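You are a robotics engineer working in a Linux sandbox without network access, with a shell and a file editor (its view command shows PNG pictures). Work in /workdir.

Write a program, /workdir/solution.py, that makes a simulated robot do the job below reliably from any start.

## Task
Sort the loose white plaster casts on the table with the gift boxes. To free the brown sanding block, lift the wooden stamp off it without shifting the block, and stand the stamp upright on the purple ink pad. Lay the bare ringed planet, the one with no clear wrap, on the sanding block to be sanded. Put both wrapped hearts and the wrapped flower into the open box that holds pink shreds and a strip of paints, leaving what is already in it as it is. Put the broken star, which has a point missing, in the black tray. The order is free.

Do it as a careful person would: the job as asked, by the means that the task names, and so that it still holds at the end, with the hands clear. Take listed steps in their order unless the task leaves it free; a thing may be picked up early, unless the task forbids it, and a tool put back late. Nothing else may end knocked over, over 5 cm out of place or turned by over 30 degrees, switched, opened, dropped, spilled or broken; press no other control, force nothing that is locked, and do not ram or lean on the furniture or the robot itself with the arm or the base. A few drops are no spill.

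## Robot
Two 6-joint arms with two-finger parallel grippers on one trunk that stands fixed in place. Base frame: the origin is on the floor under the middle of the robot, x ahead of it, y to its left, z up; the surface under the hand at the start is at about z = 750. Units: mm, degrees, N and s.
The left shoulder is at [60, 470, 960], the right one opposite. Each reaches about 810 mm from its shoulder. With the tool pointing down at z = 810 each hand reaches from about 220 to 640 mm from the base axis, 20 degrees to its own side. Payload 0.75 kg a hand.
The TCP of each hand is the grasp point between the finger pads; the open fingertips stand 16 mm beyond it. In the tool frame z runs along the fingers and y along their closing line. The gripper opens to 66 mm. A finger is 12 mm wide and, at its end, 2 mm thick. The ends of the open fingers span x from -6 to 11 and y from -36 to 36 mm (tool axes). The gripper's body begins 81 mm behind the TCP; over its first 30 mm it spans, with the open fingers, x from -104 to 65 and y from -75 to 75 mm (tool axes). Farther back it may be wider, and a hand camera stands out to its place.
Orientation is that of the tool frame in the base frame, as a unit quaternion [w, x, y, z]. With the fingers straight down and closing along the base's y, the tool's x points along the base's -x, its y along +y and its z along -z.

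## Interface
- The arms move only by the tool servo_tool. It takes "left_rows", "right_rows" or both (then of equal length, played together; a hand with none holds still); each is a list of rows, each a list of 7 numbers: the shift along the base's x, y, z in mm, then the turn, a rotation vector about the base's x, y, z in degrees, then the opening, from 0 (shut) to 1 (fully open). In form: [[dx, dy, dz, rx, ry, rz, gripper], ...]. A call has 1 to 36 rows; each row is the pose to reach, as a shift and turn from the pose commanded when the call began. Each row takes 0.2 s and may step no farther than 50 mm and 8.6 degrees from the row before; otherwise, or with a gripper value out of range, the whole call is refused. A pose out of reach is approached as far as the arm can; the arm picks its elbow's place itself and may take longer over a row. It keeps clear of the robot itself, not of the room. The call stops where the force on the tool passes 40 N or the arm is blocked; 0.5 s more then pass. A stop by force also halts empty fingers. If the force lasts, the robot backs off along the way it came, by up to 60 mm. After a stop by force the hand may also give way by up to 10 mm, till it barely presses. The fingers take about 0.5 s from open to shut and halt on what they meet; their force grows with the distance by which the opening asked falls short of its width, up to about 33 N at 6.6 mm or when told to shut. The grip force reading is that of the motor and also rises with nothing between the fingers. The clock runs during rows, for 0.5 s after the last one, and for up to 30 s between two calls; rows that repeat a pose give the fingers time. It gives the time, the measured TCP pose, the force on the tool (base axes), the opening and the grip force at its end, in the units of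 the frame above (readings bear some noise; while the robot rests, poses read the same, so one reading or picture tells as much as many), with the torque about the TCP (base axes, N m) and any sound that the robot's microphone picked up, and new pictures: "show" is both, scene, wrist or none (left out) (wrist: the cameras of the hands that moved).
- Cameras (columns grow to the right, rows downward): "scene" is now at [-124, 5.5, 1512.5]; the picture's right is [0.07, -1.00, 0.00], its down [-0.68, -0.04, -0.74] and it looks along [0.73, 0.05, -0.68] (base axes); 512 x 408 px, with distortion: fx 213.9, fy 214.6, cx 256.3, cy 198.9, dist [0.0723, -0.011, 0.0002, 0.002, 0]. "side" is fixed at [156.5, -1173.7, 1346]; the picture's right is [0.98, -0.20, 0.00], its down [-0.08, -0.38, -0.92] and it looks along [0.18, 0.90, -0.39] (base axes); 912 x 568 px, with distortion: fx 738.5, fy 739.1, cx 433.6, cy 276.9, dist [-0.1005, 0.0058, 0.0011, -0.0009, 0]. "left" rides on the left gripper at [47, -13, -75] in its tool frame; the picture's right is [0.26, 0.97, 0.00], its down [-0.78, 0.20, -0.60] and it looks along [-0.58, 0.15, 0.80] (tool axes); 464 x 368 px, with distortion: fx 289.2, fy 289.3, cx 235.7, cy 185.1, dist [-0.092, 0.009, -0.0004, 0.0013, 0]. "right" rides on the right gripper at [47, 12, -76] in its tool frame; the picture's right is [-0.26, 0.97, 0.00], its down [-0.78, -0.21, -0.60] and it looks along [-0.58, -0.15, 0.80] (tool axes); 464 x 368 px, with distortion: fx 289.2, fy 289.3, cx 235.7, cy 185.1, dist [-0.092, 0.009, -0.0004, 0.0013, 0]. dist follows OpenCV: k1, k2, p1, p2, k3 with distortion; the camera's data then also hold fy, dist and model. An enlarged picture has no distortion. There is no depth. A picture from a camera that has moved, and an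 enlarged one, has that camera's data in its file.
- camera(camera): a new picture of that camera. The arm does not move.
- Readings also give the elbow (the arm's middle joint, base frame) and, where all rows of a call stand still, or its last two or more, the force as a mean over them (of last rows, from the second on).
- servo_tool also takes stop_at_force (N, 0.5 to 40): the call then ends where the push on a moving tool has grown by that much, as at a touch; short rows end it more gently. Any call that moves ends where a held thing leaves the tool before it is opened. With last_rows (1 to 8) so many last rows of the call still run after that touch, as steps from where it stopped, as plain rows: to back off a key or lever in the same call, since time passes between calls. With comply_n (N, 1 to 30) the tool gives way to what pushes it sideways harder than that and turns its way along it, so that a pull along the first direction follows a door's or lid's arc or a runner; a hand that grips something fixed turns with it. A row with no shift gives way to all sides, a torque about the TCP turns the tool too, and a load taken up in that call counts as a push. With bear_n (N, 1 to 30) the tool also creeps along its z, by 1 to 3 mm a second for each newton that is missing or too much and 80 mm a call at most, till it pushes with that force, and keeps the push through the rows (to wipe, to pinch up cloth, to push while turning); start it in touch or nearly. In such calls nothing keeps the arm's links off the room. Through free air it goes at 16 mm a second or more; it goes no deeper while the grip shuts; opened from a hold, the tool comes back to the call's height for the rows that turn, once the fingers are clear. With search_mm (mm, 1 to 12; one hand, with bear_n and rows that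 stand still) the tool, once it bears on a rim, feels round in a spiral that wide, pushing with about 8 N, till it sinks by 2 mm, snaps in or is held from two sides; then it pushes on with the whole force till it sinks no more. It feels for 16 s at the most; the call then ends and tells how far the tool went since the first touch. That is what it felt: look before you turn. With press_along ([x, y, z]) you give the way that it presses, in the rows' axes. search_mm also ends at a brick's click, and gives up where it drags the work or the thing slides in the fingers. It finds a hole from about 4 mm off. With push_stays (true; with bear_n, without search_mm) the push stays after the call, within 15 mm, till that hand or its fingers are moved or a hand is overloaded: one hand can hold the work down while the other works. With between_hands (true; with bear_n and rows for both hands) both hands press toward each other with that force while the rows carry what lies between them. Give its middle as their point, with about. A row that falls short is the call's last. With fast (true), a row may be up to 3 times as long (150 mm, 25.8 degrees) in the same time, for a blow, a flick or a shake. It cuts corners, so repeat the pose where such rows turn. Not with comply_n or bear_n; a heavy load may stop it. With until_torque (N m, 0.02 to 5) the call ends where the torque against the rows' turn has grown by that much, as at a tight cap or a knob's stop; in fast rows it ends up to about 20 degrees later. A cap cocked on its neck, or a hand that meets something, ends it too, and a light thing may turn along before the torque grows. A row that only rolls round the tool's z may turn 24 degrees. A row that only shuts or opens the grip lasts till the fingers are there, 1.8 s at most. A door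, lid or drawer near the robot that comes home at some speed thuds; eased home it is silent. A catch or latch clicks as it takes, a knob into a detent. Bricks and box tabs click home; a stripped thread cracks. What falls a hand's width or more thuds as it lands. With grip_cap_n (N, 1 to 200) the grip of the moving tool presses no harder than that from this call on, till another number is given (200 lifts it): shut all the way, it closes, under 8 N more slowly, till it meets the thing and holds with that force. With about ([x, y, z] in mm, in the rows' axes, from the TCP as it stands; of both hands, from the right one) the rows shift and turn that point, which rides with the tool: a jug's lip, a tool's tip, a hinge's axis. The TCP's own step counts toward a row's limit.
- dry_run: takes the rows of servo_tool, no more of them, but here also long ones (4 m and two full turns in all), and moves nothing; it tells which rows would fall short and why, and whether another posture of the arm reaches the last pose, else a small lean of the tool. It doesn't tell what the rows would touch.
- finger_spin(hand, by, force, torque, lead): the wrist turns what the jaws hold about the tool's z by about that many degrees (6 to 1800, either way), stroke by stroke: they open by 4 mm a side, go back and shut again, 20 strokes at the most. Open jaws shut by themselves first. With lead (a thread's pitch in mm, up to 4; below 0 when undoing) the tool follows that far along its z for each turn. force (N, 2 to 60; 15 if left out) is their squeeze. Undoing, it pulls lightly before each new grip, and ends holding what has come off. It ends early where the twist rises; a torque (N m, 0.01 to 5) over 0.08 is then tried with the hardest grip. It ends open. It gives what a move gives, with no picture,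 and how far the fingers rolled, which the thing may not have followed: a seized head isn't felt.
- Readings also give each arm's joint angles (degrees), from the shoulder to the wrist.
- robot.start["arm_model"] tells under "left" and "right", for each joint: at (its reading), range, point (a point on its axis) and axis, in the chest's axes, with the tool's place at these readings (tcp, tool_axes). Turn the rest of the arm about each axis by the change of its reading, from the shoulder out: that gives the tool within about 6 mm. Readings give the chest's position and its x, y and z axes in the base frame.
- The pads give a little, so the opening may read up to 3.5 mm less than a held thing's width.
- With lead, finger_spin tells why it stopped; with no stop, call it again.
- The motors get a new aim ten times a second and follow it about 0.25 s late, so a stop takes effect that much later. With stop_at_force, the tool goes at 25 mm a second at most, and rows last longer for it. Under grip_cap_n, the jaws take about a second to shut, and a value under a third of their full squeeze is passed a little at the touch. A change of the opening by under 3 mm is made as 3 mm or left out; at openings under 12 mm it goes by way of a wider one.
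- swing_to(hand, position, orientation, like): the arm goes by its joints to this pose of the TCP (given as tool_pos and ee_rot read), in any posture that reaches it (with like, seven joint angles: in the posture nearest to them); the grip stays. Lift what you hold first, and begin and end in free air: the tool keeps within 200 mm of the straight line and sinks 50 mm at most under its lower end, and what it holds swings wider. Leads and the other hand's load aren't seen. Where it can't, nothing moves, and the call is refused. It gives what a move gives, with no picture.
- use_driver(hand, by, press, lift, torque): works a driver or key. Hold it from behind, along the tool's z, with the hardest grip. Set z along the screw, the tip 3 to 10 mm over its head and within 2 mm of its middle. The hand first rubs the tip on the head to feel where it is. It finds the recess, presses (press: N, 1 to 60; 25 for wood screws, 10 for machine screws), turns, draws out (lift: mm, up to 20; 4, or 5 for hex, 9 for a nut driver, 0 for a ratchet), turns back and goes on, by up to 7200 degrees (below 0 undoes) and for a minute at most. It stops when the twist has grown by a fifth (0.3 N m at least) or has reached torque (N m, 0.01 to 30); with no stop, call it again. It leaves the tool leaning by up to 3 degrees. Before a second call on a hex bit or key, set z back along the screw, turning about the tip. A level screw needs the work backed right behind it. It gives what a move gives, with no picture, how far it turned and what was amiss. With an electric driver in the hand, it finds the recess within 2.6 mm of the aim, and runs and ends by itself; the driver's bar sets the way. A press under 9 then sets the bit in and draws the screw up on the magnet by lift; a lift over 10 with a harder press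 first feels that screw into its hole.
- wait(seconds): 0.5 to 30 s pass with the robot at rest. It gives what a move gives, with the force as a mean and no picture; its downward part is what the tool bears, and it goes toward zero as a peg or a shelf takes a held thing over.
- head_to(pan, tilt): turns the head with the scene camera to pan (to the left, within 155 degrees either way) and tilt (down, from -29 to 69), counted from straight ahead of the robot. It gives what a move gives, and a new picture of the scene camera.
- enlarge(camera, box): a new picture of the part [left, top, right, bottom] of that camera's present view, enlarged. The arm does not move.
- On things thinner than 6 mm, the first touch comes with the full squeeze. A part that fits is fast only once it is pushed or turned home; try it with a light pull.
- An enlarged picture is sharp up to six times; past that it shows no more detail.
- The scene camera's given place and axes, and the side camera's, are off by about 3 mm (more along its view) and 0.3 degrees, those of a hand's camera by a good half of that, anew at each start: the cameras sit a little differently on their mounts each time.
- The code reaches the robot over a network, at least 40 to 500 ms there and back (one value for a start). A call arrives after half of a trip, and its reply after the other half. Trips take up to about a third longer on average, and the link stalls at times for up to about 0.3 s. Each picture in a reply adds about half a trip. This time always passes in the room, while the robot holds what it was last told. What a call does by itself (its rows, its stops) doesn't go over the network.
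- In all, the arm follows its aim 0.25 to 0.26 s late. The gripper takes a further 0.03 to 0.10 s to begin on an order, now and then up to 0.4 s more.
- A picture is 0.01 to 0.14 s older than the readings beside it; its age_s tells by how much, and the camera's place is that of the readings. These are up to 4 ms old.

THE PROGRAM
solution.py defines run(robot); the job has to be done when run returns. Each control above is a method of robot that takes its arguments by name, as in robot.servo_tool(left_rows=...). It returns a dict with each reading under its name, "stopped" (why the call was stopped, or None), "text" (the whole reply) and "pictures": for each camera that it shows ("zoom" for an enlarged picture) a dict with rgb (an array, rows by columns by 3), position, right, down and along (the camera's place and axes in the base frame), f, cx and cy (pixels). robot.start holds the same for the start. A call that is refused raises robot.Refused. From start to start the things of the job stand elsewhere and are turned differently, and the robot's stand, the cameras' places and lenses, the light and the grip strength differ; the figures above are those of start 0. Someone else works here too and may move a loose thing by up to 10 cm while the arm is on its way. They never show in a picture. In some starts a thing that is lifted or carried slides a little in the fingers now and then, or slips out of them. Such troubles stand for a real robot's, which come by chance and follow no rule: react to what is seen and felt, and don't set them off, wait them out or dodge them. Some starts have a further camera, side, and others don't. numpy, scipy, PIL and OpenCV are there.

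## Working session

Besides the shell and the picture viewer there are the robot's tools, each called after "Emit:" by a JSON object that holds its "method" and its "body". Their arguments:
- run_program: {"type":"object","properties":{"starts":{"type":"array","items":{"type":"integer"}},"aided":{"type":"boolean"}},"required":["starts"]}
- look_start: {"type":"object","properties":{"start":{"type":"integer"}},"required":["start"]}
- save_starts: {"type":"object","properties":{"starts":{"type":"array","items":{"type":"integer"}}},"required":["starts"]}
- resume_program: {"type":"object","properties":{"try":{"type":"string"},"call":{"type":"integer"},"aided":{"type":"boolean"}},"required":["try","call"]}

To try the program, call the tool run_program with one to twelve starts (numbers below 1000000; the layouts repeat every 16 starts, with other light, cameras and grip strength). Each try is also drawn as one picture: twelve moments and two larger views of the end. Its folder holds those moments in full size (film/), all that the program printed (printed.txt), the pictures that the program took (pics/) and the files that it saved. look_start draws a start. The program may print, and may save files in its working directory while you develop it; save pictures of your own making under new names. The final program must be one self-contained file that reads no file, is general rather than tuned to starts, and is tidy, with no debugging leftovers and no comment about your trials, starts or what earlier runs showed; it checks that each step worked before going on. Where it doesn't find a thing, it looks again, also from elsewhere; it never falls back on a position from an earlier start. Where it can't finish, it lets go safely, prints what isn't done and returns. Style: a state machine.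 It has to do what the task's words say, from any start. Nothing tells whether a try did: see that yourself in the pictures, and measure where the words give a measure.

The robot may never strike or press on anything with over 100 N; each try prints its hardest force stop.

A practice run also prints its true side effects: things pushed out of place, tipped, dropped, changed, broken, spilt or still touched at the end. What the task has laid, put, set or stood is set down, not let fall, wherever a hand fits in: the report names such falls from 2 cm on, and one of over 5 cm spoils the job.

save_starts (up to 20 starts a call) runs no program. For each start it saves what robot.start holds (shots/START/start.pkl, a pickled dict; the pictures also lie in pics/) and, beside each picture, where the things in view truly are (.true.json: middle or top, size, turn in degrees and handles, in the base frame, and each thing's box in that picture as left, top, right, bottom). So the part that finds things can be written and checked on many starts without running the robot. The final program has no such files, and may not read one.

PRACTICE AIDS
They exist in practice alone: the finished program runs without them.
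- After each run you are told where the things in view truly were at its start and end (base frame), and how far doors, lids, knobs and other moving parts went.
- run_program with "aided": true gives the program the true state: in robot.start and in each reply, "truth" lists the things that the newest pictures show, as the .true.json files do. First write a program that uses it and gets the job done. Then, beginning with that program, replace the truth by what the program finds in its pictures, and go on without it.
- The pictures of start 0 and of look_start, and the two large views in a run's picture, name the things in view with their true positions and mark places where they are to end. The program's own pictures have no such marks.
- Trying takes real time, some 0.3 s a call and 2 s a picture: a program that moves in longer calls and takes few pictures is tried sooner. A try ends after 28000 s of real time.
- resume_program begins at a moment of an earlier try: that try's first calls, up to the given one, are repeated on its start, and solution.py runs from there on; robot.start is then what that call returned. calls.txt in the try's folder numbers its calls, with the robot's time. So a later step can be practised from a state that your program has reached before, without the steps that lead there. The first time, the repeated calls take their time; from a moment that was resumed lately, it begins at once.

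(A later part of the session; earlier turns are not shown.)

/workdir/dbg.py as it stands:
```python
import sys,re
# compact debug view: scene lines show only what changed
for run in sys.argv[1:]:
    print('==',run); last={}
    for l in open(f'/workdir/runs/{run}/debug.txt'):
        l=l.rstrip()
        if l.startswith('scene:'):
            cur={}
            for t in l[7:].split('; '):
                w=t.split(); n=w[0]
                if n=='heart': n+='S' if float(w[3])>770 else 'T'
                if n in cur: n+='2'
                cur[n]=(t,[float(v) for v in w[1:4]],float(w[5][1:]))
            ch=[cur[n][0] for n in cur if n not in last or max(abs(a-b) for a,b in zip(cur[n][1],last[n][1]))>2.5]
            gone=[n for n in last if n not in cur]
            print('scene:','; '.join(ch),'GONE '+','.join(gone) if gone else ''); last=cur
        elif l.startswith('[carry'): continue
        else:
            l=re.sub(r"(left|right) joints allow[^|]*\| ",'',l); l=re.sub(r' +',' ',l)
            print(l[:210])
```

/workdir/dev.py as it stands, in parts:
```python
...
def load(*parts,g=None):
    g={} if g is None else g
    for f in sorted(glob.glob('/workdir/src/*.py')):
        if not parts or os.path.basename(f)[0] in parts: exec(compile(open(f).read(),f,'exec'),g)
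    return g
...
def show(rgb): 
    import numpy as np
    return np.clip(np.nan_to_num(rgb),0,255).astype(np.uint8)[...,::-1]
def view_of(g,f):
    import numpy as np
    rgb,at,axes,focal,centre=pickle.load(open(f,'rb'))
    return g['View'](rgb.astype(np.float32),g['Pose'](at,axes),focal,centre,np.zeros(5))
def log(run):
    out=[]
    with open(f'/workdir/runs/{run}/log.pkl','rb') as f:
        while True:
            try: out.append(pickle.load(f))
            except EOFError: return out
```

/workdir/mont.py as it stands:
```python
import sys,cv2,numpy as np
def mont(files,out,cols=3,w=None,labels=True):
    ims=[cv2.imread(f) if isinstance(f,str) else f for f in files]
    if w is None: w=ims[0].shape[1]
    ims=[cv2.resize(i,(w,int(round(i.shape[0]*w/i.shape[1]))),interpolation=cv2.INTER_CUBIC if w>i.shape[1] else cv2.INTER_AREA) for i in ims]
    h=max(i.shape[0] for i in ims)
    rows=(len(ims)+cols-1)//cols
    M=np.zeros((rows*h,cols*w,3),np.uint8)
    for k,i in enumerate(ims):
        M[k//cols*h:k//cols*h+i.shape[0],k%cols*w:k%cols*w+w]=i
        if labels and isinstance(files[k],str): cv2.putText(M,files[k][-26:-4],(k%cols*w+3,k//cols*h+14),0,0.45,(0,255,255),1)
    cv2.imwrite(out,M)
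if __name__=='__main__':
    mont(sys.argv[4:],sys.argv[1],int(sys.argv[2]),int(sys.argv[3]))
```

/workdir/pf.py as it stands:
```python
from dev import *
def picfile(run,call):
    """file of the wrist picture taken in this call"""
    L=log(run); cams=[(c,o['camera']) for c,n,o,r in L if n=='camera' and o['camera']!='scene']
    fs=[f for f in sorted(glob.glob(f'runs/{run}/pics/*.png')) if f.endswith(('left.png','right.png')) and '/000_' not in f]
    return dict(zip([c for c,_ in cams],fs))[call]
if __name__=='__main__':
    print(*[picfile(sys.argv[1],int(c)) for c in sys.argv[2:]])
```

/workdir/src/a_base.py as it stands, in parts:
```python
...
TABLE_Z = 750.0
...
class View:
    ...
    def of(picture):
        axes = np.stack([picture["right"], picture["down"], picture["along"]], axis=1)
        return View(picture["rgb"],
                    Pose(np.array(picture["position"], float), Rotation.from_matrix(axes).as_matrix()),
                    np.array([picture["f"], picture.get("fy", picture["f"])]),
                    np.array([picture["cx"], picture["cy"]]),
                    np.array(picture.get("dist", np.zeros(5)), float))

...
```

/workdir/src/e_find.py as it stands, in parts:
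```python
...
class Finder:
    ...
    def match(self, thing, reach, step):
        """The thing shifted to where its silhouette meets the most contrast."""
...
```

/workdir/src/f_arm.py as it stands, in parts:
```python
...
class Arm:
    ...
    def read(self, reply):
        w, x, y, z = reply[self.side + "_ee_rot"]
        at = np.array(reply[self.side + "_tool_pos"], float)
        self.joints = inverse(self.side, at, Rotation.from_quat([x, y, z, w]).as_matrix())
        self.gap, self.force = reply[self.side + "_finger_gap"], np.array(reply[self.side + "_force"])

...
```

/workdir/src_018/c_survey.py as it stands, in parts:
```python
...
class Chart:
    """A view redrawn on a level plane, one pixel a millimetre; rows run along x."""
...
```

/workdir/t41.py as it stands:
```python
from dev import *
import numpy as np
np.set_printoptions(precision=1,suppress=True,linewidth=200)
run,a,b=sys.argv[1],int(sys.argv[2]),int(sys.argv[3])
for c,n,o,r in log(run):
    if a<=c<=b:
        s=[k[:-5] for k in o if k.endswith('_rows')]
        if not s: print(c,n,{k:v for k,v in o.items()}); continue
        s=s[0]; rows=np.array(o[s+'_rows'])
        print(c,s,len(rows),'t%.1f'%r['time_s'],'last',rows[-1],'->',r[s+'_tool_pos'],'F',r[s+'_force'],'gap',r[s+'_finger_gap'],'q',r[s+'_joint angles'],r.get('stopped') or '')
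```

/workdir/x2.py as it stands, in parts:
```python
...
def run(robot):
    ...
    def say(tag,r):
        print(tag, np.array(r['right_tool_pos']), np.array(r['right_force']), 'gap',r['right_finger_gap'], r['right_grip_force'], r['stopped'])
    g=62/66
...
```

```bash
cd /workdir; cat > t42.py <<'E'
from dev import *
import numpy as np
np.set_printoptions(precision=1,suppress=True,linewidth=200)
for run in sorted(os.listdir('runs')):
    if run[:3]<'011' or not os.path.exists(f'runs/{run}/log.pkl'): continue
    try: L=log(run)
    except Exception: continue
    for i,(c,n,o,r) in enumerate(L):
        if 'left the tool' in (r.get('stopped') or ''):
            s=[k[:-5] for k in o if k.endswith('_rows')][0]; p=L[i-1][3]
            print(run,c,s,r['stopped'][11:18],'dt %.1f'%(r['time_s']-p['time_s']),'t %.0f'%r['time_s'],'from',p[s+'_tool_pos'],'moved',np.subtract(r[s+'_tool_pos'],p[s+'_tool_pos']),'gap',p[s+'_finger_gap'],r[s+'_finger_gap'],'gripF',p[s+'_grip_force'],r[s+'_grip_force'],'thud' if 'thud' in r['text'] else '')
E
python3 t42.py; for n in 109 112 116 114; do python3 dbg.py 021_start$n | grep -v " cal " | grep -B7 -A4 "TROUBLE" | grep -v "!!\|feel\|recover" | cut -c1-170; done
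```

```text
018_start103 235 left row 11  dt 3.9 t 419 from [418.1, 267.5, 771.1] moved [-15.2  62.8  15.8] gap 51.5 0.0 gripF 16.3 22.1 
020_start9 101 right row 2 ( dt 2.8 t 177 from [430.9, -510.3, 774.3] moved [ 1.8  0.6 -0.1] gap 66.0 36.6 gripF 0.0 28.7 
021_start109 184 left row 6 ( dt 2.5 t 307 from [378.7, 411.9, 767.4] moved [-1.2  0.  56.6] gap 52.9 11.9 gripF 19.7 0.0 
021_start110 260 left row 34  dt 8.2 t 488 from [279.4, 440.1, 767.9] moved [ -33.4 -238.   108. ] gap 54.6 6.2 gripF 18.1 0.0 thud
021_start112 176 left row 7 ( dt 2.4 t 303 from [361.3, 573.9, 767.4] moved [ 1.2 -1.9 61.3] gap 52.8 23.9 gripF 17.7 0.0 
021_start114 241 left row 2 ( dt 1.8 t 446 from [303.7, 333.7, 769.0] moved [0.5 0.6 0.5] gap 65.8 11.5 gripF 0.1 0.3 
021_start114 257 left row 2 ( dt 1.9 t 480 from [314.2, 300.5, 770.6] moved [-0.9  0.9  0.4] gap 66.1 53.9 gripF 0.1 26.9 
021_start114 291 left row 2 ( dt 2.0 t 554 from [306.1, 296.9, 770.7] moved [-0.6  0.   1.6] gap 66.1 53.9 gripF 0.1 28.0 
021_start116 43 right row 6 ( dt 3.1 t 88 from [420.6, -99.8, 797.9] moved [ 0.   0.8 40.3] gap 54.8 0.4 gripF 16.5 0.1 
021_start117 44 right row 15  dt 4.1 t 97 from [317.7, -106.2, 792.4] moved [-52.7  53.   40.5] gap 54.4 19.8 gripF 19.1 0.2 
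021_start117 214 left row 10  dt 3.6 t 435 from [292.7, 302.2, 765.8] moved [-24.4  -1.8  63.5] gap 54.7 0.3 gripF 17.9 0.1 
[choose call 174 t 283]
MOVE flower: left y69 l12 q5=33 room9 turn-60 up34 bk0 slot 63.0 cost16 to [368.6 244.9 790. ]
 look flower shift [ 2. -0.5] turn -1 score 0.50 pics 4 call 177
 down miss [ 0.3 0.6 0.4 -0.1 -0.2 0.2] gap 65.6 f 12
 shut miss [-0.4 0.2 0.4 -0.3 -0.1 0.4] gap 52.9 f -2
TROUBLE the left arm was stopped: stopped in row 6 (left hand): the held thing left the tool; the commanded pose is now the measured one call 184
scene: flower 381 416 750 y9 s0.74 
[choose call 192 t 314]
MOVE flower: left y-171 l0 q5=32 room11 turn-10 up24 bk24 slot 63.0 cost17 to [368.6 244.9 790. ]
[choose call 166 t 279]
MOVE flower: left y-143 l-16 q5=13 room12 turn-50 up24 bk12 slot -63.0 cost34 to [323.7 164.9 790. ]
 look flower shift [-1. 3.] turn 6 score 0.62 pics 5 call 169
 down miss [ 1.1 0.5 1.7 -0.1 -0.3 0.6] gap 65.0 f 15
 shut miss [ 1.9 2. 1.8 0.1 -0.2 0.6] gap 52.8 f -2
TROUBLE the left arm was stopped: stopped in row 7 (left hand): the held thing left the tool; the commanded pose is now the measured one call 176
scene: flower 372 591 750 y17 s0.72 
[choose call 184 t 314]
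MOVE PRE flower: left y137 l-28 q5=35 room16 turn-30 up16 bk0 slot None cost23 to [353.7 524.9 750. ]
scene: box 381 79 750 y1 s0.89; block 416 -271 750 y-90 s0.75; pad 411 -177 750 y0 s0.95; sponge 414 -90 750 y90 s0.76; tray 534 -423 750 y-89 s0.66; stamp 413 -270 781 y
[choose call 36 t 71]
MOVE heart: right y41 l24 q5=23 room7 turn-80 up34 bk24 slot -63.0 cost44 to [367.1 16.2 790. ]
 look heart shift [-0.5 -1.5] turn -3 score 0.68 pics 6 call 39
 down miss [-0.4 1.6 2.1 0.2 -0.3 0.3] gap 66.0 f 7
 shut miss [ 0.6 2.5 2.1 0.2 -0.2 -0.2] gap 54.8 f 4
TROUBLE the right arm was stopped: stopped in row 6 (right hand): the held thing left the tool; the commanded pose is now the measured one call 43
scene: heart 421 -88 782 y-91 s0.64 
[choose call 51 t 98]
MOVE heart: right y43 l28 q5=16 room10 turn-80 up34 bk24 slot -63.0 cost45 to [367.1 16.2 790. ]
--
MOVE planet: right y177 l8 q5=47 room8 turn-110 up16 bk0 slot None cost7 to [ 413.9 -272.5 781. ]
 look planet shift [ 1.5 -1. ] turn 1 score 0.93 pics 12 call 152
 down miss [-0. 0.9 -0.2 0.1 -0.1 -0.2] gap 61.8 f 13
 shut miss [-2.1 1.4 1.2 0.1 0.3 -0.2] gap 44.0 f -3
 carried miss [-0.4 -0. 0.5 -0.1 0.1 0. ] gap 44.0 f 1
 look sanding block shift [ 1. -2.5] turn 1 score 0.30 pics 13 call 162
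TROUBLE the sanding block isn't where it was call 162
 carried miss [-2.3 0.6 0.4 -0.1 0. 0.1] gap 44.0 f 2
 set miss [ 0.4 0.3 0.3 0.1 -0.2 0.1] gap 44.0 f 15
 set miss [ 1.8 -0.6 -2.1 0.3 -0.2 0. ] gap 24.8 f 12
 eased miss [ 2. -0.4 -2.2 0.5 -0.4 0. ] gap 24.8 f 10
scene: pad 356 -76 750 y0 s0.51; stamp 359 -80 764 y0 s0.71 
[choose call 88 t 159]
MOVE broken star: right y-177 l4 q5=35 room18 turn0 up34 bk0 slot None cost5 to [ 493.3 -325.7 754. ]
 look broken star shift [-13. -14.5] turn 20 score 0.09 pics 7 call 91
TROUBLE the broken star isn't where it was call 91
scene: star 373 -375 750 y-174 s0.82 
[choose call 98 t 182]
MOVE broken star: right y6 l0 q5=33 room44 turn0 up34 bk0 slot None cost5 to [ 493.3 -325.7 754. ]
--
MOVE planet: right y165 l12 q5=48 room9 turn-100 up16 bk0 slot None cost6 to [ 356.6 -169.5 781. ]
 look planet shift [ 4. -2.5] turn 1 score 0.92 pics 11 call 147
 down miss [-0.8 0.2 -1.8 -0. 0. -0. ] gap 61.6 f 13
 shut miss [-2.7 0.4 1.3 -0. 0.1 0.1] gap 43.8 f -1
 carried miss [-0.1 1.1 0.1 0.2 0. 0.1] gap 43.8 f 3
 look sanding block shift [-0.5 -1.5] turn 0 score 0.37 pics 12 call 156
TROUBLE the sanding block isn't where it was call 156
 carried miss [ 1.3 -0.1 -0.5 -0.3 -0. 0.2] gap 43.8 f 2
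 set miss [-0.9 -0.7 1.4 0. 0.1 -0.1] gap 43.8 f 14
--
[choose call 233 t 421]
MOVE PRE heart: left y-39 l32 q5=22 room7 turn0 up16 bk0 slot None cost39 to [340.1 383. 750. ]
 look heart shift [1. 1.5] turn -1 score 0.83 pics 7 call 236
 down miss [-1.3 0.1 2.5 0. 0. 0.3] gap 65.1 f 24
 shut miss [-0.6 0.2 1.1 -0.1 0.3 0.7] gap 0.0 f 0
TROUBLE the fingers missed the heart call 242
scene: box 319 165 750 y5 s0.88; sponge 358 4 750 y-89 s0.94; heart 314 299 750 y-171 s0.63 
[choose call 250 t 458]
MOVE PRE heart: left y-81 l24 q5=22 room3 turn0 PUSH slot None cost76 to [309.5 330.6 750. ]
--
scene: heart 307 322 750 y-174 s0.79 
[choose call 267 t 493]
MOVE PRE heart: left y-47 l32 q5=22 room1 turn-30 up16 bk0 slot None cost47 to [334.2 367. 750. ]
 look heart shift [1. 2.] turn 0 score 0.85 pics 9 call 270
 down miss [-0.6 -0.9 0.4 0. 0.1 -0. ] gap 65.1 f 21
 shut miss [ 1.2 -0.7 1.4 -0.1 0. 0.1] gap 0.0 f -4
TROUBLE the fingers missed the heart call 276
scene: box 311 154 750 y11 s0.87; pad 357 -82 750 y0 s0.63; sponge 360 -4 750 y-88 s0.91; stamp 360 -86 764 y0 s0.69; heart 309 292 750 y-172 s0.69 
[choose call 284 t 531]
MOVE PRE heart: left y-82 l40 q5=36 room4 turn0 PUSH slot None cost75 to [305. 323.2 750. ]
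```

```bash
cd /workdir; python3 dbg.py 021_start114 | grep -v " cal " | sed -n '/call 233/,$p' | cut -c1-200; python3 dbg.py 021_start114 | head -2 | cut -c1-400;  grep -m1 "^scene" runs/021_start114/debug.txt; ls runs/021_start114/*look.jpg | tail -9
```

```text
[choose call 233 t 421]
MOVE PRE heart: left y-39 l32 q5=22 room7 turn0 up16 bk0 slot None cost39 to [340.1 383. 750. ]
 look heart shift [1. 1.5] turn -1 score 0.83 pics 7 call 236
 feel 11.7/12 11.5/24 touch
 down miss [-1.3 0.1 2.5 0. 0. 0.3] gap 65.1 f 24
 !! call 241 time_s: 446.1 | stopped in row 2 (left hand): the held thing left the tool; the commanded pose is now the measured one stopped in row 2 (left hand): the held thing left the tool; the comm
 shut miss [-0.6 0.2 1.1 -0.1 0.3 0.7] gap 0.0 f 0
TROUBLE the fingers missed the heart call 242
[recover call 242 t 447]
scene: box 319 165 750 y5 s0.88; sponge 358 4 750 y-89 s0.94; heart 314 299 750 y-171 s0.63 
[choose call 250 t 458]
MOVE PRE heart: left y-81 l24 q5=22 room3 turn0 PUSH slot None cost76 to [309.5 330.6 750. ]
 look heart shift [2.5 0. ] turn 3 score 0.54 pics 8 call 253
 fork miss [ 0.8 0.6 3. 0.3 -0.1 0.1] gap 66.1 f 5
 !! call 257 time_s: 479.5 | stopped in row 2 (left hand): the held thing left the tool; the commanded pose is now the measured one stopped in row 2 (left hand): the held thing left the tool; the comm
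 pushed miss [ 0.8 0.4 3.9 -0.2 -0.1 0.3] gap 53.9 f -11
scene: heart 307 322 750 y-174 s0.79 
[choose call 267 t 493]
MOVE PRE heart: left y-47 l32 q5=22 room1 turn-30 up16 bk0 slot None cost47 to [334.2 367. 750. ]
 look heart shift [1. 2.] turn 0 score 0.85 pics 9 call 270
 feel 12.1/8 9.7/8 9.4/21 touch
 down miss [-0.6 -0.9 0.4 0. 0.1 -0. ] gap 65.1 f 21
 shut miss [ 1.2 -0.7 1.4 -0.1 0. 0.1] gap 0.0 f -4
TROUBLE the fingers missed the heart call 276
[recover call 276 t 520]
scene: box 311 154 750 y11 s0.87; pad 357 -82 750 y0 s0.63; sponge 360 -4 750 y-88 s0.91; stamp 360 -86 764 y0 s0.69; heart 309 292 750 y-172 s0.69 
[choose call 284 t 531]
MOVE PRE heart: left y-82 l40 q5=36 room4 turn0 PUSH slot None cost75 to [305. 323.2 750. ]
 look heart shift [2. 1.] turn 0 score 0.58 pics 10 call 287
 fork miss [-0.6 0.8 2.5 -0.1 0.3 0.1] gap 66.1 f 8
 !! call 291 time_s: 554.5 | stopped in row 2 (left hand): the held thing left the tool; the commanded pose is now the measured one stopped in row 2 (left hand): the held thing left the tool; the comm
 pushed miss [ 2.2 0.3 3.7 -0.3 -0.5 -0.3] gap 53.9 f -11
scene: heart 303 313 750 y-171 s0.76 
[choose call 301 t 568]
MOVE PRE heart: left y62 l-24 q5=40 room0 turn30 up16 bk0 slot None cost55 to [326.1 403.5 750. ]
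 look heart shift [ 4.5 -1.5] turn -1 score 0.50 pics 11 call 304
 feel 13.0/6 10.4/6 9.0/5 6.4/6 6.1/14 touch
 down miss [ 0.2 -0.9 -2.9 0. -0.1 -0.1] gap 65.5 f 14
 shut miss [-1.7 -0.6 1.5 0.2 0.4 -0.3] gap 54.9 f -2
 carried miss [ 2.2 -0.6 0.2 -0. -0.1 0.6] gap 54.9 f -8
 feel 17.0/6 13.7/6 11.8/6 11.0/11 10.6/12 touch
 set miss [ 1.3 1. 0.6 -0. -0.2 0.3] gap 54.9 f 12
 eased miss [-1.2 0.4 3. -0.1 0.7 0.3] gap 54.9 f -11
scene: heart 323 407 750 y-141 s0.77 
[choose call 329 t 616]
MOVE heart: left y85 l8 q5=31 room16 turn-90 up48 bk24 slot 0.0 cost19 to [296.3 151.6 790. ]
 look heart shift [-0.5 0.5] turn 3 score 0.57 pics 12 call 332
 feel 12.0/6 10.0/6 9.1/8 9.0/20 touch
 down miss [ 2. -0.3 0. -0.1 -0.2 0.3] gap 66.1 f 20
 shut miss [ 0.9 0.6 1.8 -0. 0.2 0.6] gap 54.6 f -3
 carried miss [ 0.4 -0.3 -1.5 0.2 0.1 -0.1] gap 54.6 f 0
 look open box shift [-2.5 -1.2] turn 0 score 1.00 pics 12 call 342
 feel 19.1/8 17.6/9 17.3/11 17.2/15 touch
 set miss [ 2.8 -2. 7.2 -0.4 -0.7 -0.4] gap 54.6 f 15
 eased miss [ 2.6 -2.9 8.6 -0.2 -0.5 -0.3] gap 54.6 f -9
scene:  GONE heartT
 gains {0.0: 0.5}
[choose call 356 t 671]
[finish call 356 t 671]
== 021_start114
scene: box 325 176 750 y2 s0.88; block 358 -169 750 y-90 s0.77; pad 352 -77 750 y0 s0.58; sponge 357 9 750 y-89 s0.78; tray 493 -326 750 y87 s0.84; stamp 355 -167 781 y-91 s0.52; star 330 -336 750 y-177 s0.84; heart 319 338 750 y-164 s0.78; flower 346 480 750 y26 s0.74; heart 359 10 782 y-89 s0.69; planet 359 -249 750 y-5 s0.66 
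scene: box 325 176 750 y2 s0.88; block 358 -169 750 y-90 s0.77; pad 352 -77 750 y0 s0.58; sponge 357 9 750 y-89 s0.78; tray 493 -326 750 y87 s0.84; stamp 355 -167 781 y-91 s0.52; star 330 -336 750 y-177 s0.84; heart 319 338 750 y-164 s0.78; flower 346 480 750 y26 s0.74; heart 359 10 782 y-89 s0.69; planet 359 -249 750 y-5 s0.66
runs/021_start114/d28_look.jpg
runs/021_start114/d29_look.jpg
runs/021_start114/d32_look.jpg
runs/021_start114/d35_look.jpg
runs/021_start114/d38_look.jpg
runs/021_start114/d41_look.jpg
runs/021_start114/d44_look.jpg
runs/021_start114/d47_look.jpg
runs/021_start114/d48_look.jpgException ignored on flushing sys.stdout:
BrokenPipeError: [Errno 32] Broken pipe
```

```bash
cd /workdir; python3 - <<'E'
from pf import *
from mont import mont
import cv2
r='021_start114'
fs=[f'runs/{r}/d{n}_look.jpg' for n in (32,38,44)]+[picfile(r,c) for c in (236,270,304)]
mont(fs,'v/a.png',3,460)
E
python3 t41.py 021_start114 237 243
```

```text
237 left 9 t440.3 last [ 23.6 -19.  -32.9  -1.3  -0.2  -1.4   1. ] -> [288.3, 345.4, 788.5] F [-9.4, 1.8, 8.1] gap 65.8 q [19.6, 6.3, 0.0, 159.9, 140.4, 18.6, -161.8] 
238 left 7 t442.3 last [ 13.5 -12.3 -19.2  -0.2   0.1   0.    1. ] -> [302.9, 333.0, 768.6] F [-9.4, 3.4, 12.4] gap 65.8 q [21.9, 14.1, 0.0, 156.0, 149.9, 21.5, -169.1] 
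239 left 2 t443.3 last [ 0.  0. -2.  0.  0.  0.  1.] -> [303.5, 333.2, 768.4] F [-16.8, 6.2, 24.5] gap 65.1 q [21.8, 14.2, 0.0, 156.0, 150.3, 21.7, -169.4] 
240 left 2 t444.3 last [ 2.7  0.3  8.4 -0.3 -0.9  0.6  1. ] -> [303.7, 333.7, 769.0] F [-0.3, 0.5, -6.9] gap 65.8 q [21.8, 13.9, 0.0, 156.0, 150.2, 21.2, -169.0] 
241 left 2 t446.1 last [0. 0. 0. 0. 0. 0. 0.] -> [304.2, 334.3, 769.5] F [-1.6, -1.0, 0.7] gap 11.5 q [21.4, 13.9, 0.0, 155.9, 149.0, 21.2, -167.9] stopped in row 2 (left hand): the held thing left the tool; the commanded pose is now the measured one
242 left 2 t447.0 last [0. 0. 0. 0. 0. 0. 0.] -> [304.3, 333.4, 769.5] F [-0.4, -2.3, 0.1] gap 0.0 q [21.9, 13.9, 0.0, 155.9, 150.2, 21.2, -168.7] 
243 left 2 t448.4 last [0. 0. 0. 0. 0. 0. 1.] -> [304.4, 333.8, 769.5] F [0.5, -2.4, 0.8] gap 66.1 q [21.7, 13.9, 0.0, 155.9, 150.0, 21.2, -168.9] 
```

View /workdir/v/a.png

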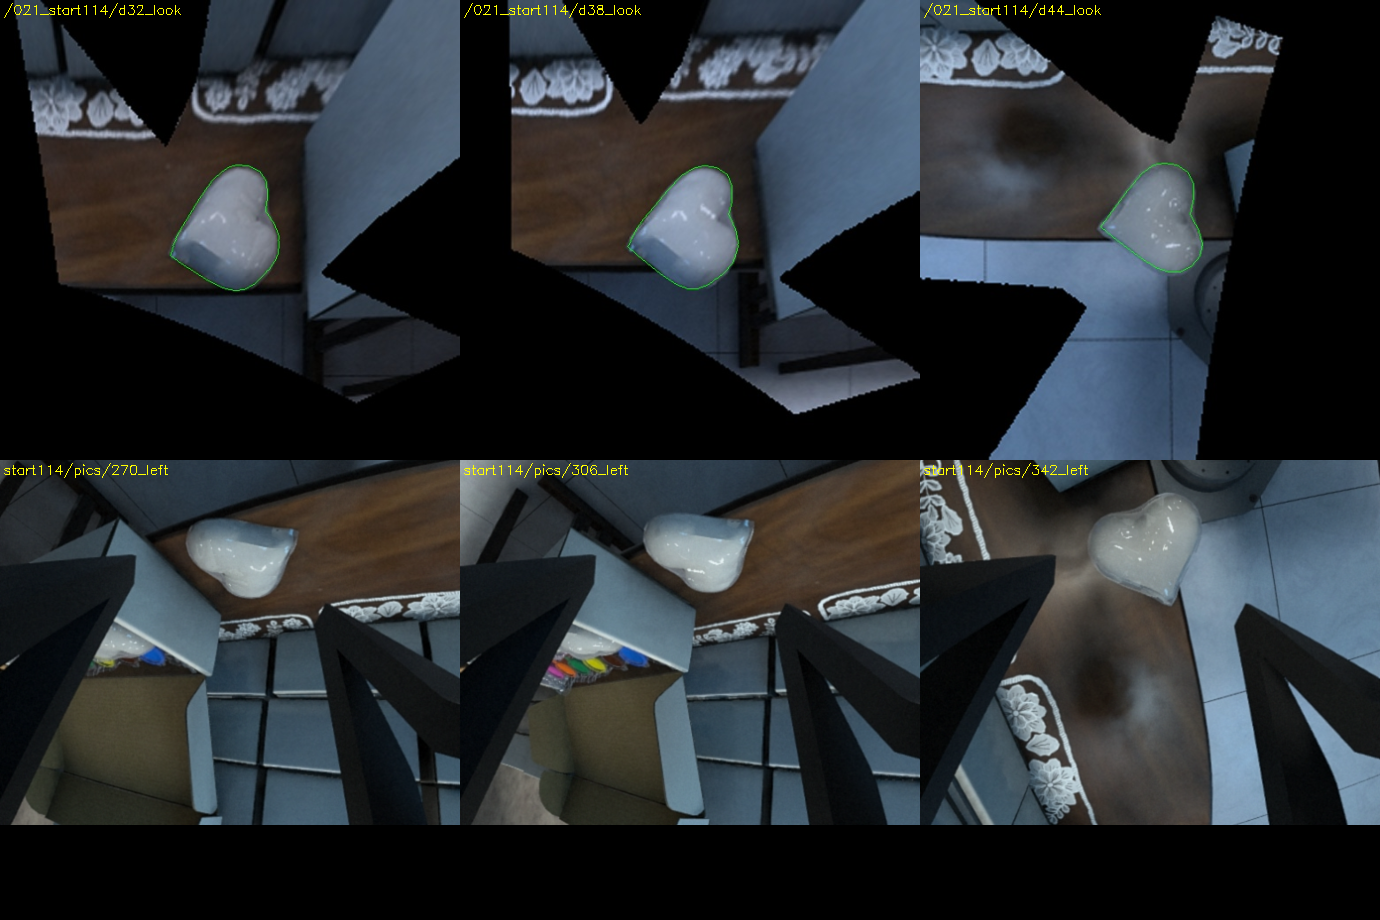

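```bash
cd /workdir; cat > t43.py <<'E'
import re,glob,collections
wrap=lambda a,p=360:(a+p/2)%p-p/2
rows=[]
for f in sorted(glob.glob('runs/0*/debug.txt')):
    if f[5:8]<'011': continue
    L=open(f).read().split('\n'); hearts=[]
    for i,l in enumerate(L):
        if l.startswith('scene:'):
            hearts=[[float(w[1]),float(w[2]),float(w[3]),float(w[4][1:])] for w in (t.split() for t in l[7:].split('; ')) if w and w[0]=='heart']
        m=re.match(r'MOVE (PRE )?heart: (\w+) y(-?\d+) l(-?\d+)',l)
        if m and 'PUSH' not in l:
            yaw,lean=int(m[3]),int(m[4])
            best=None
            for h in hearts:
                a=wrap(yaw+90-h[3],180)  # across in heart frame
                for side in (-1,1):
                    for off in (-7,0,7):
                        e=abs(wrap(a-(90-side*(46+off)),180))
                        if best is None or e<best[0]: best=(e,side,off,h)
            res=''
            for k in L[i+1:i+14]:
                if k.startswith('[choose'): break
                if 'shut miss' in k: res+=k[k.index('['):]
                if 'carried' in k: res+=' carried '+k.split('gap')[1][:5]
                if 'TROUBLE' in k: res+=' T:'+k[8:40]
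            e,side,off,h=best
            # is the finger's forward direction toward the notch(+) or tip(-)
            import numpy as np
            u=np.array([np.cos(np.radians(yaw-h[3])),np.sin(np.radians(yaw-h[3]))])*np.sign(lean or 1)
            rows.append((off,abs(lean),f[5:-10],'S' if h[2]>770 else 'T',round(e),'fwd->lobes' if u[1]>0 else 'fwd->tip',re.sub(' +',' ',res)))
for r in sorted(rows): print(*r)
E
python3 t43.py | cut -c1-150
```

```text
-7 12 018_start102 T 0 fwd->tip  T:the heart isn't where it was cal
-7 12 018_start102 T 0 fwd->tip [ 0.2 -0.1 1.8 -0. -0.3 -1.1] gap 56.4 f 0 carried 56.4
-7 28 021_start111 T 0 fwd->lobes [ 0.7 1.8 2. 0.7 -0.3 0.3] gap 45.0 f 6 carried 44.8
-7 28 021_start119 T 0 fwd->lobes [ 2.5 -0.8 1.1 0.1 -0.3 -0.5] gap 54.5 f 5 carried 54.5
0 0 016_start8 T 0 fwd->lobes [-0.1 2.6 -0.5 0.3 0. 0. ] gap 54.2 f 12 carried 54.2
0 0 017_start12 T 0 fwd->tip [ 1.7 -0. 0.1 0. -0.6 -0.3] gap 54.8 f 13 carried 54.8
0 0 018_start104 T 0 fwd->lobes [-1.3 -0.1 1.5 0.2 0.3 -0.1] gap 54.7 f -2 carried 54.7
0 0 019_start3 T 0 fwd->tip [ 0.2 0.6 0.8 -0.2 -0.3 -0.1] gap 54.4 f -2 carried 54.4
0 0 021_start110 T 0 fwd->lobes [-1.8 1.1 0.7 0.1 0.4 0.4] gap 54.6 f 0 T:the left arm was stopped: stoppe
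0 4 018_start102 T 0 fwd->tip [-1.2 -0.3 0.6 0.2 0.4 -0.2] gap 54.5 f -4 carried 54.5
0 4 018_start105 T 0 fwd->tip [-1.8 0.4 0.5 0.3 -0. -0.1] gap 54.6 f -2 carried 54.6
0 4 021_start108 T 0 fwd->lobes [-2.2 0.2 0.9 0.1 0.4 -0.2] gap 54.5 f -4 carried 54.5
0 4 021_start112 T 0 fwd->lobes [-1.9 -0.8 2.1 -0.2 0.2 -0. ] gap 54.5 f -2 carried 54.5
0 4 021_start115 T 0 fwd->lobes  T:the heart isn't where it was cal
0 4 021_start118 T 0 fwd->lobes [-0.6 -0. 1.4 0. 0. -0.2] gap 54.6 f -2 carried 54.6
0 8 016_start11 T 0 fwd->tip [-2.7 0.6 -0.4 0.1 0.6 -0.1] gap 54.5 f 15 carried 54.5
0 8 018_start100 T 0 fwd->tip [ 0.6 1.5 1.5 0.2 -0.3 0.2] gap 54.5 f -2 carried 54.5
0 8 018_start107 T 0 fwd->tip [-0.4 -0. 2.6 0.5 -0.2 -0. ] gap 54.5 f -2 carried 54.5
0 8 020_start5 T 0 fwd->tip [-1.8 1.7 0.3 0.6 -0. -0.1] gap 54.4 f -3 carried 54.4
0 8 021_start109 T 0 fwd->lobes [ 0. 0.4 0.9 -0.1 -0.2 0.3] gap 54.6 f -1 carried 54.2
0 8 021_start111 T 0 fwd->lobes [-1.4 0.1 0.7 -0. 0.4 -0.5] gap 54.4 f -4 carried 54.4
0 8 021_start114 T 0 fwd->tip [ 0.9 0.6 1.8 -0. 0.2 0.6] gap 54.6 f -3 carried 54.6
0 8 021_start116 T 0 fwd->tip [ 1.2 1.4 3.1 0. -0.7 0.2] gap 54.6 f -2 carried 54.6
0 12 017_start14 T 0 fwd->tip [ 0.8 -0.3 -0.2 -0.2 -0.5 0. ] gap 54.6 f 8 carried 54.6
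0 12 017_start15 T 0 fwd->lobes [ 2. 0.5 -0. 0.1 -0.2 0.3] gap 54.6 f 14 carried 54.5
0 16 018_start101 T 0 fwd->lobes [ 0.9 -1.6 1.6 -0.4 0. 0.5] gap 54.7 f -3 carried 54.7
0 20 017_start9 T 0 fwd->tip [ 1.8 -1.5 -0.1 0. -0.4 0.1] gap 54.7 f 5 carried 54.7
0 20 018_start101 S 0 fwd->lobes [ 1.9 1.4 1.5 0.5 -0.3 0.1] gap 54.3 f 6 carried 54.3
0 20 020_start5 S 0 fwd->lobes [ 1.6 1.4 0.2 0.2 -0. -0.2] gap 54.4 f 4 carried 54.4
0 20 021_start108 S 0 fwd->lobes [ 0.9 1.7 2.8 0.3 -0.3 -0.1] gap 54.6 f 5 carried 54.5
0 20 021_start113 T 0 fwd->tip [ 0.5 -1.8 1.9 0.1 -0.3 -0.5] gap 54.6 f -3 carried 54.6
0 20 021_start117 S 0 fwd->lobes [ 2.1 0.3 1.9 0.3 -0.3 -0.3] gap 54.4 f 6 T:the right arm was stopped: stopp
0 24 016_start11 S 0 fwd->lobes [ 0.8 1.5 3.6 0.5 -0. -0.1] gap 54.5 f 6 carried 54.5
0 24 018_start107 S 0 fwd->lobes [ 0.4 2.1 2.1 0.2 -0. 0.1] gap 54.5 f 6 carried 54.5 T:the right arm was stopped: stopp carried 54.5
0 24 021_start109 S 0 fwd->lobes [0.2 1.5 3.1 0.6 0. 0.4] gap 54.6 f 5 carried 54.6
0 28 016_start10 T 0 fwd->lobes [ 1. 1.1 0. 0.2 -0.2 0.4] gap 54.6 f 9 carried 54.6
0 28 017_start9 S 0 fwd->lobes [ 0.6 1.4 1.2 0.3 -0.3 -0. ] gap 54.6 f 6 carried 54.6
0 28 018_start105 T 0 fwd->tip [ 0.4 1.8 2.8 0.2 -0.4 0.1] gap 54.6 f 4 carried 54.6
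0 28 018_start106 S 0 fwd->lobes [ 3. 2.5 2.7 0.4 -0.5 0.1] gap 54.6 f 5 carried 54.6
0 28 020_start9 S 0 fwd->lobes [ 0.7 -0.2 0.1 0.1 -0.4 0.1] gap 54.6 f 4 carried 54.6
0 28 021_start116 T 0 fwd->tip [ 3.9 1.6 2.7 0.4 -0.7 -0.3] gap 54.6 f 5 carried 54.6
0 36 017_start15 T 0 fwd->lobes  T:the heart isn't where it was cal
0 36 018_start101 T 0 fwd->tip [ 1.8 -0.3 1.5 -0.4 -0.4 0.9] gap 54.7 f -5 carried 54.7
0 36 021_start109 T 0 fwd->lobes [ 1.2 0.4 1.5 0.1 -0.3 -0.6] gap 54.6 f -2 carried 54.6
0 36 021_start111 T 0 fwd->lobes [ 2.5 -1.2 0.9 -0. -0.6 -0.3] gap 54.4 f -5 carried 54.4
0 36 021_start117 T 0 fwd->tip [ 0.8 -1.3 2.8 -0.5 -0.1 -0.8] gap 54.7 f -2 carried 54.7
0 40 018_start103 T 0 fwd->lobes [ 0.2 -0.1 2. 0.5 0.2 0. ] gap 51.5 f -2 T:the left arm was stopped: stoppe
0 40 021_start119 T 0 fwd->lobes [ 2.4 -1.3 0.9 -0.4 -0.5 0.1] gap 54.4 f -6 carried 54.4
7 0 021_start117 T 0 fwd->tip [-0.1 1.9 0.6 0.5 0.2 -0.1] gap 54.7 f -3 T:the left arm was stopped: stoppe
7 4 021_start115 T 0 fwd->lobes [-0.9 1. 0.8 -0.2 0.2 0.3] gap 53.4 f -4 carried 53.4
7 8 021_start117 T 0 fwd->lobes [ 0. 0.7 1.7 -0. -0.6 -0.1] gap 54.7 f -5 carried 54.7
7 16 017_start15 S 0 fwd->lobes [ 1.1 -0.2 -1.6 0.2 -0.4 0.1] gap 51.1 f 7 carried 51.0
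7 16 018_start103 S 0 fwd->lobes [ 0.8 0.4 0.9 0.3 -0.2 -0.2] gap 55.0 f 3 carried 55.0
7 16 021_start113 T 0 fwd->tip [ 0.6 1.4 1.6 0.5 -0.1 -0. ] gap 55.0 f 4 carried 55.0
7 16 021_start114 S 0 fwd->lobes [ 0.9 0.5 0.3 -0.1 -0.2 -0.1] gap 51.4 f 6 carried 51.4
7 16 021_start119 T 0 fwd->lobes [ 1.2 -0.3 1.6 -0.1 -0.3 0.1] gap 55.1 f -3 carried 55.1
7 20 017_start12 T 0 fwd->lobes [ 2.2 2.7 1.2 0.3 -0.4 -0.1] gap 55.1 f 5 carried 55.1
7 20 017_start14 S 0 fwd->lobes [-0.4 0.2 1.3 -0.1 -0.2 -0.1] gap 54.0 f 8 carried 54.0
7 20 018_start102 S 0 fwd->lobes [-0.6 -1.6 0.2 -0.2 -0.5 -0.2] gap 53.4 f 9 carried 53.2
7 20 018_start105 T 0 fwd->lobes [-0.4 -1.1 2. 0.3 0. -1.1] gap 54.8 f -3 carried 54.8
7 20 020_start9 T 0 fwd->lobes [ 0.8 -2.3 2.2 -0.3 -0. 0.2] gap 54.7 f -2 carried 54.7
7 20 021_start110 S 0 fwd->lobes [ 0.5 -0.1 0.4 0.1 -0.3 -0.3] gap 54.6 f 7 carried 54.6
7 20 021_start112 S 0 fwd->lobes [ 0.5 0.5 -1.5 0. -0.2 -0. ] gap 54.9 f 5 carried 54.9
7 20 021_start118 S 0 fwd->lobes [ 1.4 -0.1 -2.1 0.3 -0.5 -0.2] gap 54.7 f 7 carried 54.7
7 24 017_start9 T 0 fwd->lobes [ 3.5 -2.7 0.7 -0.9 -0.9 0.6] gap 55.6 f 4 carried 55.6
7 24 018_start100 S 0 fwd->lobes [ 3. 0.9 0.5 0.1 -0.3 -0.2] gap 54.7 f 4 carried 54.7
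7 24 018_start104 S 0 fwd->lobes [ 1.8 2. 2.8 0.4 -0.4 -0.2] gap 54.7 f 4 carried 54.7
7 24 018_start106 T 0 fwd->lobes [0.5 1.3 1.2 0.1 0. 0.4] gap 51.5 f -0 carried 49.9
7 24 018_start107 S 0 fwd->lobes [-0.5 1.1 1. 0.3 0.3 0.2] gap 50.6 f 4 carried 50.6
7 24 019_start3 S 0 fwd->lobes [ 2.2 1.3 1.8 0.3 -0.3 -0.4] gap 54.4 f 6 carried 54.4
7 24 021_start114 T 0 fwd->lobes [-1.7 -0.6 1.5 0.2 0.4 -0.3] gap 54.9 f -2 carried 54.9
7 24 021_start115 S 0 fwd->lobes [ 1.5 0.8 1.1 0.3 -0.4 -0.3] gap 54.4 f 5 carried 54.4
7 24 021_start116 S 0 fwd->lobes [ 0.6 2.5 2.1 0.2 -0.2 -0.2] gap 54.8 f 4 T:the right arm was stopped: stopp
7 28 016_start10 S 0 fwd->lobes [ 1.5 1.5 3. 0.4 -0.4 -0.2] gap 54.7 f 4 carried 54.7
7 28 016_start8 S 0 fwd->lobes  T:the heart isn't where it was cal
7 28 016_start8 S 0 fwd->lobes [ 1.6 3.1 5.9 0.6 -0.4 0.3] gap 55.6 f 8 carried 55.6
7 28 018_start103 T 0 fwd->lobes [ 4.7 -3.7 2.6 -1.3 -0.8 1.4] gap 55.0 f 0 carried 55.0
7 32 017_start12 T 0 fwd->tip [-2.9 -2.2 -0.2 -0.4 -0.2 -1. ] gap 55.1 f 19 carried 55.1
7 32 021_start108 T 0 fwd->tip [ 0.4 -1.1 1.2 0.1 -0.6 -0.7] gap 54.5 f -2 carried 54.5 T:the left arm was stopped: it fel
7 32 021_start114 T 0 fwd->lobes [ 1.2 -0.7 1.4 -0.1 0. 0.1] gap 0.0 f -4 T:the fingers missed the heart cal
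7 32 021_start114 T 0 fwd->lobes [-0.6 0.2 1.1 -0.1 0.3 0.7] gap 0.0 f 0 T:the fingers missed the heart cal
7 36 020_start5 T 0 fwd->tip [ 1.5 -0.8 0.5 0.3 -0.4 -0.2] gap 55.0 f -7 carried 55.0
```

```bash
cd /workdir; for n in 108 118; do python3 dbg.py 021_start$n | grep -v " cal " | grep -B7 -A4 "TROUBLE" | grep -v "feel\|recover" | cut -c1-260; done; python3 - <<'E'
from dev import *
for run in ('021_start108','021_start118'):
    for c,n,o,r in log(run):
        if 'short' in r['text']:
            print(run,c,[l for l in r['text'].split('\n') if 'short' in l], {k:v for k,v in r.items() if k.startswith('left_') and ('pos' in k or 'joint' in k or 'elbow' in k)}, len(o['left_rows']))
E
```

```text
 down miss [-0.2 -0.7 0.9 0. -0.6 -0.4] gap 65.9 f 21
 shut miss [ 0.4 -1.1 1.2 0.1 -0.6 -0.7] gap 54.5 f -2
 carried miss [-1. -1.4 -0.1 -0.3 -0.1 -0.4] gap 54.5 f -12
 set miss [ 2.4 -1.2 -0.1 -0.3 -0.7 -0.1] gap 54.5 f 18
 eased miss [ 1.7 -0.9 1.7 -0.2 -0.3 -0.2] gap 54.5 f -14
 !! call 211 time_s: 416.5 | left hand out of reach, approached as far as the arm can: row 5 (row 5: the arm would meet the robot's body; short by 10.0 mm and 1.0 degrees) | left joints allow a turn about the t
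TROUBLE the left arm was stopped: it fell short call 211
scene: heart 301 345 750 y-6 s0.70 
[choose call 217 t 424]
MOVE heart: left y-140 l-4 q5=22 room17 turn-60 up24 bk24 slot 0.0 cost30 to [267.8 130.3 790. ]
 set miss [ 1.1 0.2 2.8 0.4 -0.2 -0.1] gap 44.6 f 11
 eased miss [ 1.9 -0.3 5.2 0.5 -0.1 -0.2] gap 44.6 f -10
scene: planet 309 -167 781 y-38 s0.78 
[choose call 157 t 287]
MOVE flower: left y-153 l-12 q5=11 room7 turn-40 up24 bk12 slot -63.0 cost38 to [265.6 118.5 790. ]
 look flower shift [0.5 1.5] turn 7 score 0.40 pics 6 call 160
TROUBLE the flower isn't where it was call 160
scene:  
[choose call 167 t 312]
MOVE flower: left y-153 l-12 q5=11 room7 turn-40 up24 bk12 slot -63.0 cost38 to [265.6 118.5 790. ]
 look flower shift [0.5 1.5] turn 7 score 0.39 pics 7 call 170
 !! call 172 time_s: 330.7 | left hand out of reach, approached as far as the arm can: row 1 (row 1: the arm would meet the robot's body; short by 3.0 mm and 0.0 degrees) | left joints allow a turn about the to
TROUBLE the left arm was stopped: it fell short call 172
scene:  
[choose call 179 t 341]
MOVE flower: left y-153 l-12 q5=11 room7 turn-40 up24 bk12 slot -63.0 cost39 to [265.6 118.5 790. ]
021_start108 211 ["left hand out of reach, approached as far as the arm can: row 5 (row 5: the arm would meet the robot's body; short by 10.0 mm and 1.0 degrees)"] {'left_tool_pos': [263.6, 368.6, 854.6], 'left_joint angles': [3.2, -16.6, 0.0, 160.6, 61.7, 30.8, 72.7], 'left_elbow': [30.9, 472.0, 1265.3]} 34
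021_start118 172 ["left hand out of reach, approached as far as the arm can: row 1 (row 1: the arm would meet the robot's body; short by 3.0 mm and 0.0 degrees)"] {'left_tool_pos': [291.4, 539.4, 791.4], 'left_joint angles': [-13.5, 3.1, 0.0, 150.2, -12.4, 18.3, -156.6], 'left_elbow': [132.9, 488.1, 1255.8]} 7
```

```bash
cd /workdir; python3 dbg.py 021_start115 | grep -v " cal " | grep -v "feel\|recover\| miss " | cut -c1-200; ls runs/021_start115/*scene.jpg; grep -h gains runs/01[6-9]*/debug.txt runs/02*/debug.txt | python3 -c "
import sys
print(sorted(max(eval(l.split('gains')[1]).values()) for l in sys.stdin))"
```

```text
== 021_start115
scene: box 377 27 750 y2 s0.82; block 411 -320 750 y-90 s0.80; pad 406 -228 750 y0 s0.87; sponge 410 -142 750 y90 s0.78; tray 549 -473 750 y-16 s0.89; stamp 408 -319 781 y90 s0.60; star 394 -499 750 y
[choose call 36 t 65]
MOVE heart: right y41 l24 q5=19 room7 turn-20 up34 bk40 slot 63.0 cost41 to [360.1 89.8 790. ]
 look heart shift [-1. -2.] turn -2 score 0.76 pics 6 call 39
 look open box shift [-3.6 2. ] turn 0 score 1.00 pics 6 call 44
scene:  GONE heartS
 gains {-63.0: -0.02, 63.0: 0.37, 0.0: 0.02}
[choose call 66 t 111]
MOVE stamp: right y-41 l8 q5=47 room11 turn80 up16 bk0 slot None cost5 to [ 406.2 -227.6 764.5]
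 look stamp shift [1.5 0.5] turn -4 score 0.59 pics 7 call 69
 look ink pad shift [-3. -1.] turn 3 score 0.97 pics 7 call 74
scene: stamp 402 -223 764 y-9 s0.71 
[choose call 92 t 151]
MOVE broken star: right y22 l0 q5=34 room33 turn20 up34 bk0 slot None cost5 to [ 549.7 -473.3 754. ]
 look broken star shift [ 1. -1.] turn -1 score 0.88 pics 8 call 95
 look black tray shift [-0.5 -1. ] turn 0 score 0.95 pics 8 call 105
scene: star 548 -474 754 y42 s0.64 
[choose call 123 t 193]
MOVE PRE planet: right y-86 l-20 q5=40 room4 turn0 PUSH slot None cost21 to [ 410.9 -434. 750. ]
 look planet shift [0. 0.] turn 2 score 0.74 pics 9 call 126
scene: planet 416 -429 750 y-2 s0.81 
[choose call 139 t 222]
MOVE planet: right y164 l24 q5=67 room8 turn-80 up16 bk0 slot None cost7 to [ 408.5 -321.5 781. ]
 look planet shift [ 1.5 -1. ] turn 1 score 0.90 pics 10 call 142
 look sanding block shift [ 0.5 -0.5] turn 0 score 0.60 pics 10 call 152
scene: planet 406 -318 781 y-77 s0.79 
[choose call 168 t 268]
MOVE flower: left y42 l20 q5=30 room13 turn-50 up24 bk12 slot -63.0 cost22 to [363.9 -33.2 790. ]
 look flower shift [ 0.5 -1.5] turn 1 score 0.67 pics 5 call 171
 look open box shift [0. 0.] turn 0 score 1.00 pics 5 call 181
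scene:  GONE flower
 gains {-63.0: 0.68, 0.0: -0.0}
[choose call 204 t 324]
MOVE heart: left y149 l-4 q5=34 room10 turn60 up24 bk24 slot 0.0 cost26 to [362. 26.8 790. ]
 look heart shift [2. 1.] turn 0 score 0.77 pics 6 call 208
 look open box shift [2.1 5. ] turn 0 score 1.00 pics 6 call 218
scene: box 357 39 750 y-17 s0.79; heart 319 301 750 y131 s0.63 
 gains {0.0: 0.05}
[choose call 235 t 380]
MOVE heart: left y177 l4 q5=33 room55 turn-30 up24 bk0 slot 0.0 cost13 to [343. 43.8 790. ]
 look heart shift [13. 8.] turn 1 score 0.31 pics 6 call 238
TROUBLE the heart isn't where it was call 238
scene:  GONE heartT
scene:  
 searched: | missing ['heart']
 searched: | missing ['heart']
 searched: | missing ['heart']
 searched: tray 549 -474 750 y-16 s0.91; star 549 -475 754 y42 s0.72 | missing ['heart']
 searched: block 410 -321 750 y-90 s0.97; tray 549 -473 750 y-16 s0.87; stamp 386 -345 781 y-89 s0.44; planet 406 -319 781 y-77 s0.88; star 549 -475 754 y41 s0.73 | missing ['heart']
 searched: block 410 -322 750 y-90 s0.71; pad 408 -229 750 y0 s0.55; sponge 410 -141 750 y90 s0.77; stamp 404 -225 764 y-5 s0.78; planet 406 -315 781 y-74 s0.60 | missing ['heart']
[choose call 270 t 471]
[finish call 270 t 471]
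runs/021_start115/d01_scene.jpg
runs/021_start115/d05_scene.jpg
runs/021_start115/d09_scene.jpg
runs/021_start115/d13_scene.jpg
runs/021_start115/d16_scene.jpg
runs/021_start115/d20_scene.jpg
runs/021_start115/d24_scene.jpg
runs/021_start115/d28_scene.jpg
runs/021_start115/d31_scene.jpg
runs/021_start115/d33_scene.jpg
[0.05, 0.05, 0.05, 0.07, 0.2, 0.29, 0.33, 0.37, 0.39, 0.39, 0.41, 0.43, 0.45, 0.47, 0.47, 0.47, 0.48, 0.49, 0.49, 0.5, 0.5, 0.51, 0.51, 0.51, 0.52, 0.53, 0.53, 0.53, 0.53, 0.54, 0.54, 0.55, 0.55, 0.55, 0.56, 0.56, 0.56, 0.56, 0.56, 0.57, 0.57, 0.57, 0.58, 0.58, 0.58, 0.58, 0.58, 0.58, 0.59, 0.59, 0.6, 0.6, 0.61, 0.61, 0.61, 0.61, 0.61, 0.62, 0.62, 0.62, 0.62, 0.62, 0.63, 0.63, 0.64, 0.65, 0.65, 0.65, 0.66, 0.67, 0.67, 0.68, 0.68, 0.69, 0.69, 0.69, 0.7, 0.7, 0.71, 0.74, 0.75]
```

```bash
cd /workdir; python3 - <<'E'
from dev import *
load(g=globals())
ims=[]
for f in sorted(glob.glob('runs/021_start115/survey*.pkl'))[-5:-1]:
    v=view_of(globals(),f); c=np.array([377,27.])
    ch=Chart.of(v,c+[-90,-150],c+[110,330],TABLE_Z+45)
    ims.append(cv2.resize(show(ch.rgb)[::-1,::-1],None,fx=1.5,fy=1.5,interpolation=cv2.INTER_CUBIC))
cv2.imwrite('v/a.png',np.vstack([np.hstack(ims[:2]),np.hstack(ims[2:])]))
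E
grep "^scene" runs/021_start115/debug.txt | cut -c1-40
```

```text
scene: box 377 27 750 y2 s0.82; block 41
scene: box 377 27 750 y2 s0.82; block 41
scene: box 377 27 750 y2 s0.82; block 40
scene: box 377 27 750 y2 s0.82; block 40
scene: box 377 27 750 y2 s0.82; block 40
scene: box 377 27 750 y2 s0.82; block 40
scene: box 377 27 750 y2 s0.82; block 40
scene: box 357 39 750 y-17 s0.79; block 
scene: box 357 39 750 y-17 s0.79; block 
scene: box 357 39 750 y-17 s0.79; block 
```

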